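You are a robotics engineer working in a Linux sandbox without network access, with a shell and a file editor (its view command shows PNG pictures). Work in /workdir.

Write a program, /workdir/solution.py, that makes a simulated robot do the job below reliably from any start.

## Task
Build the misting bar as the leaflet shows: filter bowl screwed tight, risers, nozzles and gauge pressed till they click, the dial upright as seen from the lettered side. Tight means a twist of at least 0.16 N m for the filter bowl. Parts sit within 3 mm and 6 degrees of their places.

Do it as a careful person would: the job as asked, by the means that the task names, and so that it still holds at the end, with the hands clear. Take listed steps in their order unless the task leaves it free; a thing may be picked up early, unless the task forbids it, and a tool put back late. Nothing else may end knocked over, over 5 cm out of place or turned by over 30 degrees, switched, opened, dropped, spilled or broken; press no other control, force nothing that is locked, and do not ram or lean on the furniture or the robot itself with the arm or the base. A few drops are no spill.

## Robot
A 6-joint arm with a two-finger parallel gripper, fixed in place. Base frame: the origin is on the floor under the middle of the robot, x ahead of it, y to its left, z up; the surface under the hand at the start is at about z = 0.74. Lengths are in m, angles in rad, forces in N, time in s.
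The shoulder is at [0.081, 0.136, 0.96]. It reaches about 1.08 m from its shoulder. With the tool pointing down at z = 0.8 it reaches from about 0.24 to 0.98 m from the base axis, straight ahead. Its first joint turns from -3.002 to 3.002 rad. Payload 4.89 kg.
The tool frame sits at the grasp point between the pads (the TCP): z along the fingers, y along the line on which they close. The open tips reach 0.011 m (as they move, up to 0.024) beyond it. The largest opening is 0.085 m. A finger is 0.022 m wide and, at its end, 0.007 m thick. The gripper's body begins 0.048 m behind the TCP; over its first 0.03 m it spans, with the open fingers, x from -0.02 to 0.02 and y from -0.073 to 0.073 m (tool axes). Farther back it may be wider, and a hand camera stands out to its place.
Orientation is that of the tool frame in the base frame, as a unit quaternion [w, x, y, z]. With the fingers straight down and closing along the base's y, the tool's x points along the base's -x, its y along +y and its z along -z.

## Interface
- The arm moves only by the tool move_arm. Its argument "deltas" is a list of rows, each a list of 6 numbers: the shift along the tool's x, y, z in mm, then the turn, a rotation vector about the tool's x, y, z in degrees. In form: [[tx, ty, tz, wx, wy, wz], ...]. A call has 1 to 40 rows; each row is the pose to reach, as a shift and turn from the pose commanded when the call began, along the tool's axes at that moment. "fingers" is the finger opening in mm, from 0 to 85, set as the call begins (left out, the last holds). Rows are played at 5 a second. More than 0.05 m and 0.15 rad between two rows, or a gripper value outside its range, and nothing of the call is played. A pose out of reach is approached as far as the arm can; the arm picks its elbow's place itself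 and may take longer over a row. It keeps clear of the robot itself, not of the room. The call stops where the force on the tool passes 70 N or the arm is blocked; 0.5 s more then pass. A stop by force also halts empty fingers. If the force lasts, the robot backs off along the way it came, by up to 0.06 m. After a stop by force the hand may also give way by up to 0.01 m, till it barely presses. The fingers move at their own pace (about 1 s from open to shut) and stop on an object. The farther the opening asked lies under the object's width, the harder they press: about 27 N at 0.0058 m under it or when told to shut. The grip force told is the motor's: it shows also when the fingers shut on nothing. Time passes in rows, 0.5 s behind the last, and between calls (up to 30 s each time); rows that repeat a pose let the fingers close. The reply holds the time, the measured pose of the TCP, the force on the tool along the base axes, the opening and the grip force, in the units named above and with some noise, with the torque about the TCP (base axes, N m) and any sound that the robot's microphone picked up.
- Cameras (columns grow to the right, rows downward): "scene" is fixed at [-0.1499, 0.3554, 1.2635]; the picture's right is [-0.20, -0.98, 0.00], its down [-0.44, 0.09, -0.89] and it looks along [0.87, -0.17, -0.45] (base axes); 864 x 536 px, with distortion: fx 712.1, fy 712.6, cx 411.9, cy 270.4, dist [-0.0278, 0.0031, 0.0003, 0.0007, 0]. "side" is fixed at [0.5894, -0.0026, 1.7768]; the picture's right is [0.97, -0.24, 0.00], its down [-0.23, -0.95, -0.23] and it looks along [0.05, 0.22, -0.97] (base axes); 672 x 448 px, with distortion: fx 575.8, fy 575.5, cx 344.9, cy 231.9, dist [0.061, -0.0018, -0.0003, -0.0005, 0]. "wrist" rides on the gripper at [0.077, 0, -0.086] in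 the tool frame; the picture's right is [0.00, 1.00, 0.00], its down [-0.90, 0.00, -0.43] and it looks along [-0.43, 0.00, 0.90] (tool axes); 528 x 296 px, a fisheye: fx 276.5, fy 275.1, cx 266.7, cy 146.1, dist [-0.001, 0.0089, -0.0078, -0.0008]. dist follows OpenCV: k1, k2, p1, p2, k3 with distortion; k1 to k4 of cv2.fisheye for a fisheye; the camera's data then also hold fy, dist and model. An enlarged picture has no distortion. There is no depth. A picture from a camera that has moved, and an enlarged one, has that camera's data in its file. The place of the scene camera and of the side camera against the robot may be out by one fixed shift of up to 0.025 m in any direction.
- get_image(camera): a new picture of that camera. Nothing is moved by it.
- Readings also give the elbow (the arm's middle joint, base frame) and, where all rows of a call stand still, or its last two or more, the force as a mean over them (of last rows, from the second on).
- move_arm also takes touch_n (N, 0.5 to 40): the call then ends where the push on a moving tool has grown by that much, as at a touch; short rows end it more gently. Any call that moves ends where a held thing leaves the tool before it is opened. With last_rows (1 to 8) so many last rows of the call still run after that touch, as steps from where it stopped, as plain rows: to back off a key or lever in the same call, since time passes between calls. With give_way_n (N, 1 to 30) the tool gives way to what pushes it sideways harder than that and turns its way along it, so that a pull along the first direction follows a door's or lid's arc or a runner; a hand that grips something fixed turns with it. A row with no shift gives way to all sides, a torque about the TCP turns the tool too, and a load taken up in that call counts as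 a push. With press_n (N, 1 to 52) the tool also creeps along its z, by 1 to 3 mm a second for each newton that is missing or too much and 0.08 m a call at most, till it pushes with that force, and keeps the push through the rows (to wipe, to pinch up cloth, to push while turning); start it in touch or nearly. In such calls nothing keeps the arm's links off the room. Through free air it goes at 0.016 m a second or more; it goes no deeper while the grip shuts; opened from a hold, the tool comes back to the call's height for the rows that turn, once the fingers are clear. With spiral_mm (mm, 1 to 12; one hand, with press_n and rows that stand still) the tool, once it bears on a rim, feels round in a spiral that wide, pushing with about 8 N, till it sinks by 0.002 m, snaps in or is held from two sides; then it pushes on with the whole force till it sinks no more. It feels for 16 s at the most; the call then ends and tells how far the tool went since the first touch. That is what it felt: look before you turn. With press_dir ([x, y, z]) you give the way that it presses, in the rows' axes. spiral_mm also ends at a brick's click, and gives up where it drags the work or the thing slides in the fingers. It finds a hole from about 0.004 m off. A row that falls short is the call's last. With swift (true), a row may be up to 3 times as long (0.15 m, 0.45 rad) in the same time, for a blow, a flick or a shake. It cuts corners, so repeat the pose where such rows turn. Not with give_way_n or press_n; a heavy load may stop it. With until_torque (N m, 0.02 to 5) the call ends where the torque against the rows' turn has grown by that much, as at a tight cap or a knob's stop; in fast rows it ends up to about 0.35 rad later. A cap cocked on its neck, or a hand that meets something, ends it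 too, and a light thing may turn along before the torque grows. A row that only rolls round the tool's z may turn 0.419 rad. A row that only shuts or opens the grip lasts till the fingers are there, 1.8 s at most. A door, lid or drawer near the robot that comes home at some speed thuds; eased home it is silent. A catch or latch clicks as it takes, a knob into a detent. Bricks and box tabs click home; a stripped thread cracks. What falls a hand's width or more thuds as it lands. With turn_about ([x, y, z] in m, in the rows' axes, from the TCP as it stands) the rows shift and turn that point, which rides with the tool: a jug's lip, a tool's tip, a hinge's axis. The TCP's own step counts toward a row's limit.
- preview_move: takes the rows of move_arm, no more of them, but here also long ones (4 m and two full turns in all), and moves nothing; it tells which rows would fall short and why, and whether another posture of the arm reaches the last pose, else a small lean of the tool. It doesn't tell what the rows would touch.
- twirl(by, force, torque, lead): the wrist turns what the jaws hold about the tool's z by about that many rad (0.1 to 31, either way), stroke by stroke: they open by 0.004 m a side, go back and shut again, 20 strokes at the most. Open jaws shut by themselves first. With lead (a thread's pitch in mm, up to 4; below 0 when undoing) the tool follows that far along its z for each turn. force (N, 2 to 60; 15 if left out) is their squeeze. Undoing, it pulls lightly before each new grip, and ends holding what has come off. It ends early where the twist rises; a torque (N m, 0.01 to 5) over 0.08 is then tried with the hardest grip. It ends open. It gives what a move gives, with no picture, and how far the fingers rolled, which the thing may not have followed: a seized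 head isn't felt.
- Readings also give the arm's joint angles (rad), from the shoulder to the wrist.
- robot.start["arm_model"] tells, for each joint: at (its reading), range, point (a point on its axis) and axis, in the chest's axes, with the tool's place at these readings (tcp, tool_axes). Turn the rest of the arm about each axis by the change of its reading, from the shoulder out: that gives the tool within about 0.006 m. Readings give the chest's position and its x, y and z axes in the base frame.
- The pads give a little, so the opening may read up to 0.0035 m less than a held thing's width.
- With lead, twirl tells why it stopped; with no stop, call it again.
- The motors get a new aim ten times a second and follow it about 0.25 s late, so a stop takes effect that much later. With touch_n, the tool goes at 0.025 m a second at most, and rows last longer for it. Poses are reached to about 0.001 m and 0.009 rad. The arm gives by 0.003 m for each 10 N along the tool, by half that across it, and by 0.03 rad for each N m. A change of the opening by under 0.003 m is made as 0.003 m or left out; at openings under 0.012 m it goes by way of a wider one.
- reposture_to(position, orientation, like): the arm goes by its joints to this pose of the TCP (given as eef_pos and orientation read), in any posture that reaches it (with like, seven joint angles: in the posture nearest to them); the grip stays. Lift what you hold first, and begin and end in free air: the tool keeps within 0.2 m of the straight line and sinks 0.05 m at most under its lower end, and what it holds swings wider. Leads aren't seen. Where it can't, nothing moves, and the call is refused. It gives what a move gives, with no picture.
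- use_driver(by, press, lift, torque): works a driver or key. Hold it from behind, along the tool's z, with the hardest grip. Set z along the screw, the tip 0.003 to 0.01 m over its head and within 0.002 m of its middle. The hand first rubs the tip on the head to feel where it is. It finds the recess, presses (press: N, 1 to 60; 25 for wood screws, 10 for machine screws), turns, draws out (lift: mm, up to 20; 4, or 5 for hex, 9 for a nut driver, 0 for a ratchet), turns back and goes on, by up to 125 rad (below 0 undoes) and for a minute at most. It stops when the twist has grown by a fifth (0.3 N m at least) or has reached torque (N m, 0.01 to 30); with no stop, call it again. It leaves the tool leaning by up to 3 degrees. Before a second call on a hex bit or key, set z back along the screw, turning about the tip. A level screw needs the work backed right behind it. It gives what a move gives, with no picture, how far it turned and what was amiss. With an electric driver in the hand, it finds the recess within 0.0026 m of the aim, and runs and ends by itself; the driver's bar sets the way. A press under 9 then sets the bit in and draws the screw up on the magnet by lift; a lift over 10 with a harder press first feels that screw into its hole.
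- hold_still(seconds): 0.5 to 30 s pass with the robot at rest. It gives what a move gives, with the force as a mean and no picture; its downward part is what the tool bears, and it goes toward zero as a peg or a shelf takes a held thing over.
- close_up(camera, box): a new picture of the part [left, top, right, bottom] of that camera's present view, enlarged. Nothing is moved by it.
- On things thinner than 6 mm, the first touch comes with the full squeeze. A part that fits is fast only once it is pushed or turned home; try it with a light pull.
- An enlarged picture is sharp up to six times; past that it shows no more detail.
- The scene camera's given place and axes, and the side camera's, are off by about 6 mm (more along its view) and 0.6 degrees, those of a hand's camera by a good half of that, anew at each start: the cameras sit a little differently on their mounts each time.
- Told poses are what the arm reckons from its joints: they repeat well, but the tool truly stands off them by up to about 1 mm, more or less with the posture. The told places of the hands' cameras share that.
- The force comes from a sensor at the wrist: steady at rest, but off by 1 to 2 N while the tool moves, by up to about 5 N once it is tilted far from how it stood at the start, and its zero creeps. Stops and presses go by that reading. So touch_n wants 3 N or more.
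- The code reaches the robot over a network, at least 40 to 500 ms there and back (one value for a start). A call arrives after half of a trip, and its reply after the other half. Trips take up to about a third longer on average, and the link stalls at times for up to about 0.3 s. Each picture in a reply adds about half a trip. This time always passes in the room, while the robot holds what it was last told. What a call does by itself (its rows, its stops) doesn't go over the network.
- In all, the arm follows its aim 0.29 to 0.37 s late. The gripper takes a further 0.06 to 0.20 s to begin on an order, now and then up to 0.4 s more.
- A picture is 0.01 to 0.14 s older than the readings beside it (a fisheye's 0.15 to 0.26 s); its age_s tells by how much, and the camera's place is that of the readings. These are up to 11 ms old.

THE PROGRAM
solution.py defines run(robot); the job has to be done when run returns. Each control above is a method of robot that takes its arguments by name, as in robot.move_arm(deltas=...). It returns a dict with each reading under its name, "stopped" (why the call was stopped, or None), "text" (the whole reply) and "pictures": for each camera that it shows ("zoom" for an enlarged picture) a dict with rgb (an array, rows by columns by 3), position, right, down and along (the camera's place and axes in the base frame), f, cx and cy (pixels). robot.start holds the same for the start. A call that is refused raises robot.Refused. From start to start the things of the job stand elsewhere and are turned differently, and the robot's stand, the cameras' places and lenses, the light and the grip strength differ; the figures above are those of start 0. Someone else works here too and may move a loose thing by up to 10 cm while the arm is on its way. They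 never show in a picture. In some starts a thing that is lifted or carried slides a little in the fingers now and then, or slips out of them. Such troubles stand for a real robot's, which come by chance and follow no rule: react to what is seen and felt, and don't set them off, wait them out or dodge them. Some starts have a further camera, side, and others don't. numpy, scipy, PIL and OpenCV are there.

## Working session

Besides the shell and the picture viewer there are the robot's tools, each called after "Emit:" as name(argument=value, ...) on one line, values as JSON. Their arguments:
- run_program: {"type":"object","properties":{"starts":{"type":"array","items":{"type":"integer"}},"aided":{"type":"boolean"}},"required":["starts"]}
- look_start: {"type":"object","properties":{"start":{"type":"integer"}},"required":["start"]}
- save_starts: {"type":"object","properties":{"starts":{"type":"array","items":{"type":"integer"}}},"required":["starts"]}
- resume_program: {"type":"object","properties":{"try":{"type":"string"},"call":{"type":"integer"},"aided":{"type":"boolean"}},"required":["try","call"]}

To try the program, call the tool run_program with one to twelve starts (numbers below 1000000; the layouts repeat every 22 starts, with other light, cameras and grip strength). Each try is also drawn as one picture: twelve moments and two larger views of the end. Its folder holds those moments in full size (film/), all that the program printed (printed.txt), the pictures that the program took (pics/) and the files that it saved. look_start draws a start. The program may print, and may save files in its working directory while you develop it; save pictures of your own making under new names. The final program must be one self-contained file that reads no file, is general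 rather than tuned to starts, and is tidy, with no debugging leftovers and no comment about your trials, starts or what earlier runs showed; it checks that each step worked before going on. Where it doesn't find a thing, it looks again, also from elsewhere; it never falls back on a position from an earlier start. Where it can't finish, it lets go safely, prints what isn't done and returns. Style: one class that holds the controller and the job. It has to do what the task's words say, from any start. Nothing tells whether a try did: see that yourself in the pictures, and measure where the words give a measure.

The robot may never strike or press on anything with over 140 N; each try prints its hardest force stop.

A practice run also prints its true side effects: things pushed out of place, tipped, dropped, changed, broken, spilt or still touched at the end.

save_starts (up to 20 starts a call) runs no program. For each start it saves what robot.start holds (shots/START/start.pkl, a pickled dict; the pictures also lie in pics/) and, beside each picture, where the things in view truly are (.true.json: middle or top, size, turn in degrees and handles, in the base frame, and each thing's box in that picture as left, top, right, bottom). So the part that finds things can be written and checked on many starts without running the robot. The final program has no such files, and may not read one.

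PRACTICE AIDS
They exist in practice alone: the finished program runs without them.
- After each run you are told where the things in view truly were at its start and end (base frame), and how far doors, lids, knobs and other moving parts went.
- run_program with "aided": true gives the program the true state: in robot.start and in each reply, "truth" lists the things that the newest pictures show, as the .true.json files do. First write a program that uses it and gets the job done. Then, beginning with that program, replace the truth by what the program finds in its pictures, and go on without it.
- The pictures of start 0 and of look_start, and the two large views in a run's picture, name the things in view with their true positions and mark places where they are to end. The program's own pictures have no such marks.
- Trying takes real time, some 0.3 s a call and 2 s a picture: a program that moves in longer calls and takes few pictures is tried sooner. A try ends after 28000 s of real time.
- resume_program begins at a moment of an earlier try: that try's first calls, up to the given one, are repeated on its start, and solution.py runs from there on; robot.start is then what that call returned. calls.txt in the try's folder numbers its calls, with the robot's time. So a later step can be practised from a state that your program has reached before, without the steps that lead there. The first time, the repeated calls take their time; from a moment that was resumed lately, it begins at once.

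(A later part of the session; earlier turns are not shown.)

Emit:
run_program(starts=[3007,3029,3051,3011,3016,3017,3018,3019], aided=true)

```text
start 3007: the program ran to its end; ended at 41 s after 33 calls; force stops 0; side effects: none; picture: runs/057_start3007/film.png
truly, at the start (base frame, m): nozzle strainer middle [0.684, 0.551, 0.752], turned -1.0 degrees; nozzle strainer middle [0.452, 0.752, 0.752], turned -84.0 degrees; nozzle strainer middle [0.512, 0.263, 0.752], turned -124.0 degrees; nozzle strainer middle [0.745, 0.353, 0.752], turned 15.0 degrees; filter cartridge middle [0.596, 0.66, 0.763], turned 133.0 degrees; blue riser middle [0.359, 0.56, 0.799], turned -45.0 degrees; blue mist nozzle middle [0.559, 0.432, 0.751], turned -34.0 degrees; red riser middle [0.286, 0.634, 0.784], turned -45.0 degrees; red mist nozzle middle [0.373, 0.703, 0.751], turned -51.0 degrees; green riser middle [0.322, 0.597, 0.807], turned -45.0 degrees; green mist nozzle middle [0.313, 0.709, 0.751], turned 61.0 degrees; yellow riser middle [0.396, 0.523, 0.792], turned -45.0 degrees; yellow mist nozzle middle [0.291, 0.53, 0.751], turned 140.0 degrees; pressure gauge middle [0.704, 0.237, 0.761], turned -159.0 degrees; filter bowl middle [0.853, 0.382, 0.762], turned -171.0 degrees; misting manifold middle [0.574, 0.529, 0.77], turned -45.0 degrees
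truly, at the end (base frame, m): nozzle strainer middle [0.684, 0.551, 0.752], turned -1.0 degrees; nozzle strainer middle [0.452, 0.752, 0.752], turned -84.0 degrees; nozzle strainer middle [0.512, 0.263, 0.752], turned -124.0 degrees; nozzle strainer middle [0.745, 0.353, 0.752], turned 15.0 degrees; filter cartridge middle [0.596, 0.66, 0.763], turned 133.0 degrees; blue riser middle [0.359, 0.56, 0.799], turned -45.0 degrees; blue mist nozzle middle [0.559, 0.432, 0.751], turned -34.0 degrees; red riser middle [0.286, 0.634, 0.784], turned -45.0 degrees; red mist nozzle middle [0.373, 0.703, 0.751], turned -51.0 degrees; green riser middle [0.322, 0.597, 0.807], turned -45.0 degrees; green mist nozzle middle [0.313, 0.709, 0.751], turned 61.0 degrees; yellow riser middle [0.396, 0.523, 0.792], turned -45.0 degrees; yellow mist nozzle middle [0.291, 0.53, 0.751], turned 140.0 degrees; pressure gauge middle [0.704, 0.237, 0.761], turned -159.0 degrees; filter bowl middle [0.853, 0.382, 0.762], turned -171.0 degrees; pumice jug middle [0.188, 0.741, 0.803], turned -135.0 degrees
calls 33 pics 20 clock 40 real 243 cpu 62

start 3029: the program ran to its end; ended at 48 s after 33 calls; force stops 0; side effects: none; picture: runs/057_start3029/film.png
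truly, at the start (base frame, m): nozzle strainer middle [0.684, 0.551, 0.752], turned -1.0 degrees; nozzle strainer middle [0.451, 0.753, 0.752], turned -84.0 degrees; nozzle strainer middle [0.512, 0.263, 0.752], turned -124.0 degrees; nozzle strainer middle [0.745, 0.353, 0.752], turned 15.0 degrees; filter cartridge middle [0.596, 0.661, 0.763], turned 133.0 degrees; blue riser middle [0.359, 0.56, 0.799], turned -45.0 degrees; blue mist nozzle middle [0.559, 0.432, 0.751], turned -34.0 degrees; red riser middle [0.285, 0.634, 0.784], turned -45.0 degrees; red mist nozzle middle [0.373, 0.703, 0.751], turned -51.0 degrees; green riser middle [0.322, 0.597, 0.807], turned -45.0 degrees; green mist nozzle middle [0.313, 0.709, 0.751], turned 61.0 degrees; yellow riser middle [0.396, 0.523, 0.792], turned -45.0 degrees; yellow mist nozzle middle [0.29, 0.53, 0.751], turned 140.0 degrees; pressure gauge middle [0.704, 0.237, 0.761], turned -159.0 degrees; filter bowl middle [0.853, 0.383, 0.762], turned -171.0 degrees; pumice jug middle [0.187, 0.741, 0.803], turned -135.0 degrees
truly, at the end (base frame, m): nozzle strainer middle [0.684, 0.551, 0.752], turned -1.0 degrees; nozzle strainer middle [0.451, 0.753, 0.752], turned -84.0 degrees; nozzle strainer middle [0.512, 0.263, 0.752], turned -124.0 degrees; nozzle strainer middle [0.745, 0.353, 0.752], turned 15.0 degrees; filter cartridge middle [0.596, 0.661, 0.763], turned 133.0 degrees; blue riser middle [0.359, 0.56, 0.799], turned -45.0 degrees; blue mist nozzle middle [0.559, 0.432, 0.751], turned -34.0 degrees; red riser middle [0.285, 0.634, 0.784], turned -45.0 degrees; red mist nozzle middle [0.373, 0.703, 0.751], turned -51.0 degrees; green riser middle [0.322, 0.597, 0.807], turned -45.0 degrees;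 green mist nozzle middle [0.313, 0.709, 0.751], turned 61.0 degrees; yellow riser middle [0.396, 0.523, 0.792], turned -45.0 degrees; yellow mist nozzle middle [0.29, 0.53, 0.751], turned 140.0 degrees; pressure gauge middle [0.704, 0.237, 0.761], turned -159.0 degrees; filter bowl middle [0.853, 0.383, 0.762], turned -171.0 degrees; pumice jug middle [0.187, 0.741, 0.803], turned -135.0 degrees
calls 33 pics 20 clock 47 real 251 cpu 62

start 3051: the program ran to its end; ended at 44 s after 33 calls; force stops 0; side effects: none; picture: runs/057_start3051/film.png
truly, at the start (base frame, m): nozzle strainer middle [0.684, 0.551, 0.752], turned -1.0 degrees; nozzle strainer middle [0.452, 0.752, 0.752], turned -84.0 degrees; nozzle strainer middle [0.512, 0.263, 0.752], turned -124.0 degrees; nozzle strainer middle [0.745, 0.353, 0.752], turned 15.0 degrees; filter cartridge middle [0.596, 0.66, 0.763], turned 133.0 degrees; blue riser middle [0.359, 0.56, 0.799], turned -45.0 degrees; blue mist nozzle middle [0.559, 0.432, 0.751], turned -34.0 degrees; red riser middle [0.286, 0.634, 0.784], turned -45.0 degrees; red mist nozzle middle [0.373, 0.703, 0.751], turned -51.0 degrees; green riser middle [0.322, 0.597, 0.807], turned -45.0 degrees; green mist nozzle middle [0.313, 0.709, 0.751], turned 61.0 degrees; yellow riser middle [0.396, 0.523, 0.792], turned -45.0 degrees; yellow mist nozzle middle [0.291, 0.53, 0.751], turned 140.0 degrees; pressure gauge middle [0.704, 0.237, 0.761], turned -159.0 degrees; filter bowl middle [0.853, 0.382, 0.762], turned -171.0 degrees
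truly, at the end (base frame, m): nozzle strainer middle [0.684, 0.551, 0.752], turned -1.0 degrees; nozzle strainer middle [0.452, 0.752, 0.752], turned -84.0 degrees; nozzle strainer middle [0.512, 0.263, 0.752], turned -124.0 degrees; nozzle strainer middle [0.745, 0.353, 0.752], turned 15.0 degrees; filter cartridge middle [0.596, 0.66, 0.763], turned 133.0 degrees; blue riser middle [0.359, 0.56, 0.799], turned -45.0 degrees; blue mist nozzle middle [0.559, 0.432, 0.751], turned -34.0 degrees; red riser middle [0.286, 0.634, 0.784], turned -45.0 degrees; red mist nozzle middle [0.373, 0.703, 0.751], turned -51.0 degrees; green riser middle [0.322, 0.597, 0.807], turned -45.0 degrees; green mist nozzle middle [0.313, 0.709, 0.751], turned 61.0 degrees; yellow riser middle [0.396, 0.523, 0.792], turned -45.0 degrees; yellow mist nozzle middle [0.291, 0.53, 0.751], turned 140.0 degrees; pressure gauge middle [0.704, 0.237, 0.761], turned -159.0 degrees; filter bowl middle [0.853, 0.382, 0.762], turned -171.0 degrees; pumice jug middle [0.188, 0.741, 0.803], turned -135.0 degrees
calls 33 pics 20 clock 44 real 221 cpu 52

start 3011: the program ran to its end; ended at 45 s after 33 calls; force stops 0; side effects: none; picture: runs/057_start3011/film.png
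truly, at the start (base frame, m): nozzle strainer middle [0.315, 0.803, 0.752], turned -159.0 degrees; nozzle strainer middle [0.783, 0.564, 0.752], turned 83.0 degrees; nozzle strainer middle [0.475, 0.756, 0.752], turned 12.0 degrees; nozzle strainer middle [0.519, 0.798, 0.752], turned -141.0 degrees; filter cartridge middle [0.548, 0.591, 0.763], turned -172.0 degrees; blue riser middle [0.308, 0.55, 0.799], turned 0.0 degrees; blue mist nozzle middle [0.265, 0.709, 0.751], turned -109.0 degrees; red riser middle [0.204, 0.55, 0.784], turned 0.0 degrees; red mist nozzle middle [0.15, 0.843, 0.751], turned -161.0 degrees; green riser middle [0.256, 0.55, 0.807], turned 0.0 degrees; green mist nozzle middle [0.226, 0.656, 0.751], turned -8.0 degrees; yellow riser middle [0.36, 0.55, 0.792], turned 0.0 degrees; yellow mist nozzle middle [0.232, 0.598, 0.751], turned 102.0 degrees; pressure gauge middle [0.482, 0.466, 0.761], turned -53.0 degrees; filter bowl middle [0.639, 0.776, 0.762], turned -27.0 degrees; pumice jug middle [0.059, 0.556, 0.803], turned -90.0 degrees
truly, at the end (base frame, m): nozzle strainer middle [0.315, 0.803, 0.752], turned -159.0 degrees; nozzle strainer middle [0.783, 0.564, 0.752], turned 83.0 degrees; nozzle strainer middle [0.475, 0.756, 0.752], turned 12.0 degrees; nozzle strainer middle [0.519, 0.798, 0.752], turned -141.0 degrees; filter cartridge middle [0.548, 0.591, 0.763], turned -172.0 degrees; blue riser middle [0.308, 0.55, 0.799], turned 0.0 degrees; blue mist nozzle middle [0.265, 0.709, 0.751], turned -109.0 degrees; red riser middle [0.204, 0.55, 0.784], turned 0.0 degrees; red mist nozzle middle [0.15, 0.843, 0.751], turned -161.0 degrees; green riser middle [0.256, 0.55, 0.807], turned 0.0 degrees; green mist nozzle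 middle [0.226, 0.656, 0.751], turned -8.0 degrees; yellow riser middle [0.36, 0.55, 0.792], turned 0.0 degrees; yellow mist nozzle middle [0.232, 0.598, 0.751], turned 102.0 degrees; pressure gauge middle [0.482, 0.466, 0.761], turned -53.0 degrees; filter bowl middle [0.639, 0.776, 0.762], turned -27.0 degrees; pumice jug middle [0.059, 0.556, 0.803], turned -90.0 degrees
calls 33 pics 20 clock 44 real 272 cpu 86

start 3016: the program ran to its end; ended at 38 s after 33 calls; force stops 0; side effects: none; picture: runs/057_start3016/film.png
truly, at the start (base frame, m): nozzle strainer middle [0.659, 0.007, 0.752], turned 25.0 degrees; nozzle strainer middle [0.58, -0.281, 0.752], turned -64.0 degrees; nozzle strainer middle [0.778, -0.471, 0.752], turned -125.0 degrees; nozzle strainer middle [0.753, -0.567, 0.752], turned -37.0 degrees; filter cartridge middle [0.498, -0.413, 0.763], turned 165.0 degrees; blue riser middle [0.55, -0.058, 0.799], turned -90.0 degrees; blue mist nozzle middle [0.447, -0.046, 0.751], turned -77.0 degrees; red riser middle [0.55, 0.046, 0.784], turned -90.0 degrees; red mist nozzle middle [0.707, -0.008, 0.751], turned 100.0 degrees; green riser middle [0.55, -0.006, 0.807], turned -90.0 degrees; green mist nozzle middle [0.736, 0.064, 0.751], turned -160.0 degrees; yellow riser middle [0.55, -0.11, 0.792], turned -90.0 degrees; yellow mist nozzle middle [0.601, -0.039, 0.751], turned 82.0 degrees; pressure gauge middle [0.47, -0.114, 0.761], turned 152.0 degrees; filter bowl middle [0.564, -0.529, 0.762], turned 75.0 degrees; pumice jug middle [0.556, 0.191, 0.803], turned -180.0 degrees
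truly, at the end (base frame, m): nozzle strainer middle [0.659, 0.007, 0.752], turned 25.0 degrees; nozzle strainer middle [0.58, -0.281, 0.752], turned -64.0 degrees; nozzle strainer middle [0.778, -0.471, 0.752], turned -125.0 degrees; nozzle strainer middle [0.753, -0.567, 0.752], turned -37.0 degrees; filter cartridge middle [0.498, -0.413, 0.763], turned 165.0 degrees; blue riser middle [0.55, -0.058, 0.799], turned -90.0 degrees; blue mist nozzle middle [0.447, -0.046, 0.751], turned -77.0 degrees; red riser middle [0.55, 0.046, 0.784], turned -90.0 degrees; red mist nozzle middle [0.707, -0.008, 0.751], turned 100.0 degrees; green riser middle [0.55, -0.006, 0.807], turned -90.0 degrees; green mist nozzle middle [0.736, 0.064, 0.751], turned -160.0 degrees; yellow riser middle [0.55, -0.11, 0.792], turned -90.0 degrees; yellow mist nozzle middle [0.601, -0.039, 0.751], turned 82.0 degrees; pressure gauge middle [0.47, -0.114, 0.761], turned 152.0 degrees; filter bowl middle [0.564, -0.529, 0.762], turned 75.0 degrees; pumice jug middle [0.556, 0.191, 0.803], turned -180.0 degrees
calls 33 pics 20 clock 38 real 227 cpu 53

start 3017: the program ran to its end; ended at 40 s after 33 calls; force stops 0; side effects: none; picture: runs/057_start3017/film.png
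truly, at the start (base frame, m): nozzle strainer middle [0.347, -0.737, 0.752], turned -16.0 degrees; nozzle strainer middle [0.223, -0.758, 0.752], turned 78.0 degrees; nozzle strainer middle [0.365, -0.42, 0.752], turned -66.0 degrees; nozzle strainer middle [0.26, -0.794, 0.752], turned 18.0 degrees; filter cartridge middle [0.266, -0.337, 0.763], turned -102.0 degrees; blue riser middle [0.419, -0.288, 0.799], turned -135.0 degrees; blue mist nozzle middle [0.645, -0.373, 0.751], turned -121.0 degrees; red riser middle [0.492, -0.215, 0.784], turned -135.0 degrees; red mist nozzle middle [0.345, -0.27, 0.751], turned 91.0 degrees; green riser middle [0.455, -0.252, 0.807], turned -135.0 degrees; green mist nozzle middle [0.514, -0.305, 0.751], turned 63.0 degrees; yellow riser middle [0.382, -0.325, 0.792], turned -135.0 degrees; yellow mist nozzle middle [0.478, -0.595, 0.751], turned -20.0 degrees; pressure gauge middle [0.63, -0.278, 0.761], turned -90.0 degrees; filter bowl middle [0.125, -0.591, 0.762], turned 137.0 degrees; misting manifold middle [0.388, -0.503, 0.77], turned -135.0 degrees
truly, at the end (base frame, m): nozzle strainer middle [0.347, -0.737, 0.752], turned -16.0 degrees; nozzle strainer middle [0.223, -0.758, 0.752], turned 78.0 degrees; nozzle strainer middle [0.365, -0.42, 0.752], turned -66.0 degrees; nozzle strainer middle [0.26, -0.794, 0.752], turned 18.0 degrees; filter cartridge middle [0.266, -0.337, 0.763], turned -102.0 degrees; blue riser middle [0.419, -0.288, 0.799], turned -135.0 degrees; blue mist nozzle middle [0.645, -0.373, 0.751], turned -121.0 degrees; red riser middle [0.492, -0.215, 0.784], turned -135.0 degrees; red mist nozzle middle [0.345, -0.27, 0.751], turned 91.0 degrees; green riser middle [0.455, -0.252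, 0.807], turned -135.0 degrees; green mist nozzle middle [0.514, -0.305, 0.751], turned 63.0 degrees; yellow riser middle [0.382, -0.325, 0.792], turned -135.0 degrees; yellow mist nozzle middle [0.478, -0.595, 0.751], turned -20.0 degrees; pressure gauge middle [0.63, -0.278, 0.761], turned -90.0 degrees; filter bowl middle [0.125, -0.591, 0.762], turned 137.0 degrees; pumice jug middle [0.599, -0.117, 0.803], turned 135.0 degrees
calls 33 pics 20 clock 40 real 220 cpu 49

start 3018: the program ran to its end; ended at 45 s after 33 calls; force stops 0; side effects: none; picture: runs/057_start3018/film.png
truly, at the start (base frame, m): nozzle strainer middle [0.35, 0.511, 0.752], turned 172.0 degrees; nozzle strainer middle [0.668, 0.778, 0.752], turned 33.0 degrees; nozzle strainer middle [0.423, 0.513, 0.752], turned -143.0 degrees; nozzle strainer middle [0.653, 0.537, 0.752], turned -73.0 degrees; filter cartridge middle [0.666, 0.684, 0.763], turned -119.0 degrees; blue riser middle [0.258, 0.6, 0.799], turned 0.0 degrees; blue mist nozzle middle [0.202, 0.527, 0.751], turned -5.0 degrees; red riser middle [0.154, 0.6, 0.784], turned 0.0 degrees; red mist nozzle middle [0.182, 0.699, 0.751], turned -80.0 degrees; green riser middle [0.206, 0.6, 0.807], turned 0.0 degrees; green mist nozzle middle [0.446, 0.653, 0.751], turned -34.0 degrees; yellow riser middle [0.31, 0.6, 0.792], turned 0.0 degrees; yellow mist nozzle middle [0.146, 0.771, 0.751], turned 109.0 degrees; pressure gauge middle [0.124, 0.698, 0.761], turned 134.0 degrees; filter bowl middle [0.615, 0.857, 0.762], turned 9.0 degrees
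truly, at the end (base frame, m): nozzle strainer middle [0.35, 0.511, 0.752], turned 172.0 degrees; nozzle strainer middle [0.668, 0.778, 0.752], turned 33.0 degrees; nozzle strainer middle [0.423, 0.513, 0.752], turned -143.0 degrees; nozzle strainer middle [0.653, 0.537, 0.752], turned -73.0 degrees; filter cartridge middle [0.666, 0.684, 0.763], turned -119.0 degrees; blue riser middle [0.258, 0.6, 0.799], turned 0.0 degrees; blue mist nozzle middle [0.202, 0.527, 0.751], turned -5.0 degrees; red riser middle [0.154, 0.6, 0.784], turned 0.0 degrees; red mist nozzle middle [0.182, 0.699, 0.751], turned -80.0 degrees; green riser middle [0.206, 0.6, 0.807], turned 0.0 degrees; green mist nozzle middle [0.446, 0.653, 0.751], turned -34.0 degrees; yellow riser middle [0.31, 0.6, 0.792], turned 0.0 degrees; yellow mist nozzle middle [0.146, 0.771, 0.751], turned 109.0 degrees; pressure gauge middle [0.124, 0.698, 0.761], turned 134.0 degrees; filter bowl middle [0.615, 0.857, 0.762], turned 9.0 degrees; pumice jug middle [0.009, 0.606, 0.803], turned -90.0 degrees
calls 33 pics 20 clock 44 real 226 cpu 49

start 3019: the program ran to its end; ended at 48 s after 33 calls; force stops 0; side effects: none; picture: runs/057_start3019/film.png
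truly, at the start (base frame, m): nozzle strainer middle [0.798, 0.641, 0.752], turned -104.0 degrees; nozzle strainer middle [0.684, 0.574, 0.752], turned -176.0 degrees; nozzle strainer middle [0.677, 0.63, 0.752], turned 35.0 degrees; nozzle strainer middle [0.56, 0.652, 0.752], turned -135.0 degrees; filter cartridge middle [0.493, 0.528, 0.763], turned 114.0 degrees; blue riser middle [0.308, 0.6, 0.799], turned 0.0 degrees; blue mist nozzle middle [0.434, 0.538, 0.751], turned 57.0 degrees; red riser middle [0.204, 0.6, 0.784], turned 0.0 degrees; red mist nozzle middle [0.186, 0.694, 0.751], turned 113.0 degrees; green riser middle [0.256, 0.6, 0.807], turned 0.0 degrees; green mist nozzle middle [0.163, 0.532, 0.751], turned 117.0 degrees; yellow riser middle [0.36, 0.6, 0.792], turned 0.0 degrees; yellow mist nozzle middle [0.337, 0.505, 0.751], turned -23.0 degrees; pressure gauge middle [0.501, 0.832, 0.761], turned -25.0 degrees; filter bowl middle [0.757, 0.733, 0.762], turned 11.0 degrees; pumice jug middle [0.059, 0.606, 0.803], turned -90.0 degrees
truly, at the end (base frame, m): nozzle strainer middle [0.798, 0.641, 0.752], turned -104.0 degrees; nozzle strainer middle [0.684, 0.574, 0.752], turned -176.0 degrees; nozzle strainer middle [0.677, 0.63, 0.752], turned 35.0 degrees; nozzle strainer middle [0.56, 0.652, 0.752], turned -135.0 degrees; filter cartridge middle [0.493, 0.528, 0.763], turned 114.0 degrees; blue riser middle [0.308, 0.6, 0.799], turned 0.0 degrees; blue mist nozzle middle [0.434, 0.538, 0.751], turned 57.0 degrees; red riser middle [0.204, 0.6, 0.784], turned 0.0 degrees; red mist nozzle middle [0.186, 0.694, 0.751], turned 113.0 degrees; green riser middle [0.256, 0.6, 0.807], turned 0.0 degrees; green mist nozzle middle [0.163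, 0.532, 0.751], turned 117.0 degrees; yellow riser middle [0.36, 0.6, 0.792], turned 0.0 degrees; yellow mist nozzle middle [0.337, 0.505, 0.751], turned -23.0 degrees; pressure gauge middle [0.501, 0.832, 0.761], turned -25.0 degrees; filter bowl middle [0.757, 0.733, 0.762], turned 11.0 degrees; pumice jug middle [0.059, 0.606, 0.803], turned -90.0 degrees
calls 33 pics 20 clock 48 real 212 cpu 47
```

```bash
cd /workdir && ls && ls runs | tail -8 && wc -l core.py && ls runs/057*
```

```text
__pycache__
base.py
common.py
core.py
core_v1.py
core_v10.py
core_v11.py
core_v2.py
core_v3.py
core_v4.py
core_v5.py
core_v6.py
core_v7.py
core_v8.py
core_v9.py
data.py
dev.py
devlog.py
e1.py
e2.py
e3.py
e4.py
ed.py
edit1.py
edit2.py
kin.py
lg.sh
mk.sh
mont.py
ms.py
new_tail.py
old
pics
reg.pkl
runs
shots
show.sh
sm.sh
solution.py
solution_044.py
solution_054.py
start0
t_a.py
t_b.py
t_bias.py
t_block.py
t_cal.py
t_col.py
t_col2.py
t_det.py
t_drop.py
t_face.py
t_fd.py
t_fd2.py
t_fd3.py
t_find.py
t_grip.py
t_grip2.py
t_meas.py
t_noz.py
t_plan.py
t_prof.py
t_q.py
t_reg.py
t_reg2.py
t_roll.py
t_seat.py
t_set.py
t_st.py
t_study.py
t_v.py
t_w.py
t_x.py
vis0.py
057_start3007
057_start3011
057_start3016
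057_start3017
057_start3018
057_start3019
057_start3029
057_start3051
1810 core.py
runs/057_start3007:
calls.txt
ck_33.pkl
film
film.png
log.txt
ov
pics
printed.txt
solution.py

runs/057_start3011:
calls.txt
ck_33.pkl
film
film.png
log.txt
ov
pics
printed.txt
solution.py

runs/057_start3016:
calls.txt
ck_33.pkl
film
film.png
log.txt
ov
pics
printed.txt
solution.py

runs/057_start3017:
calls.txt
ck_33.pkl
film
film.png
log.txt
ov
pics
printed.txt
solution.py

runs/057_start3018:
calls.txt
ck_33.pkl
film
film.png
log.txt
ov
pics
printed.txt
solution.py

runs/057_start3019:
calls.txt
ck_33.pkl
film
film.png
log.txt
ov
pics
printed.txt
solution.py

runs/057_start3029:
calls.txt
ck_33.pkl
film
film.png
log.txt
ov
pics
printed.txt
solution.py

runs/057_start3051:
calls.txt
ck_33.pkl
film
film.png
log.txt
ov
pics
printed.txt
solution.py
```

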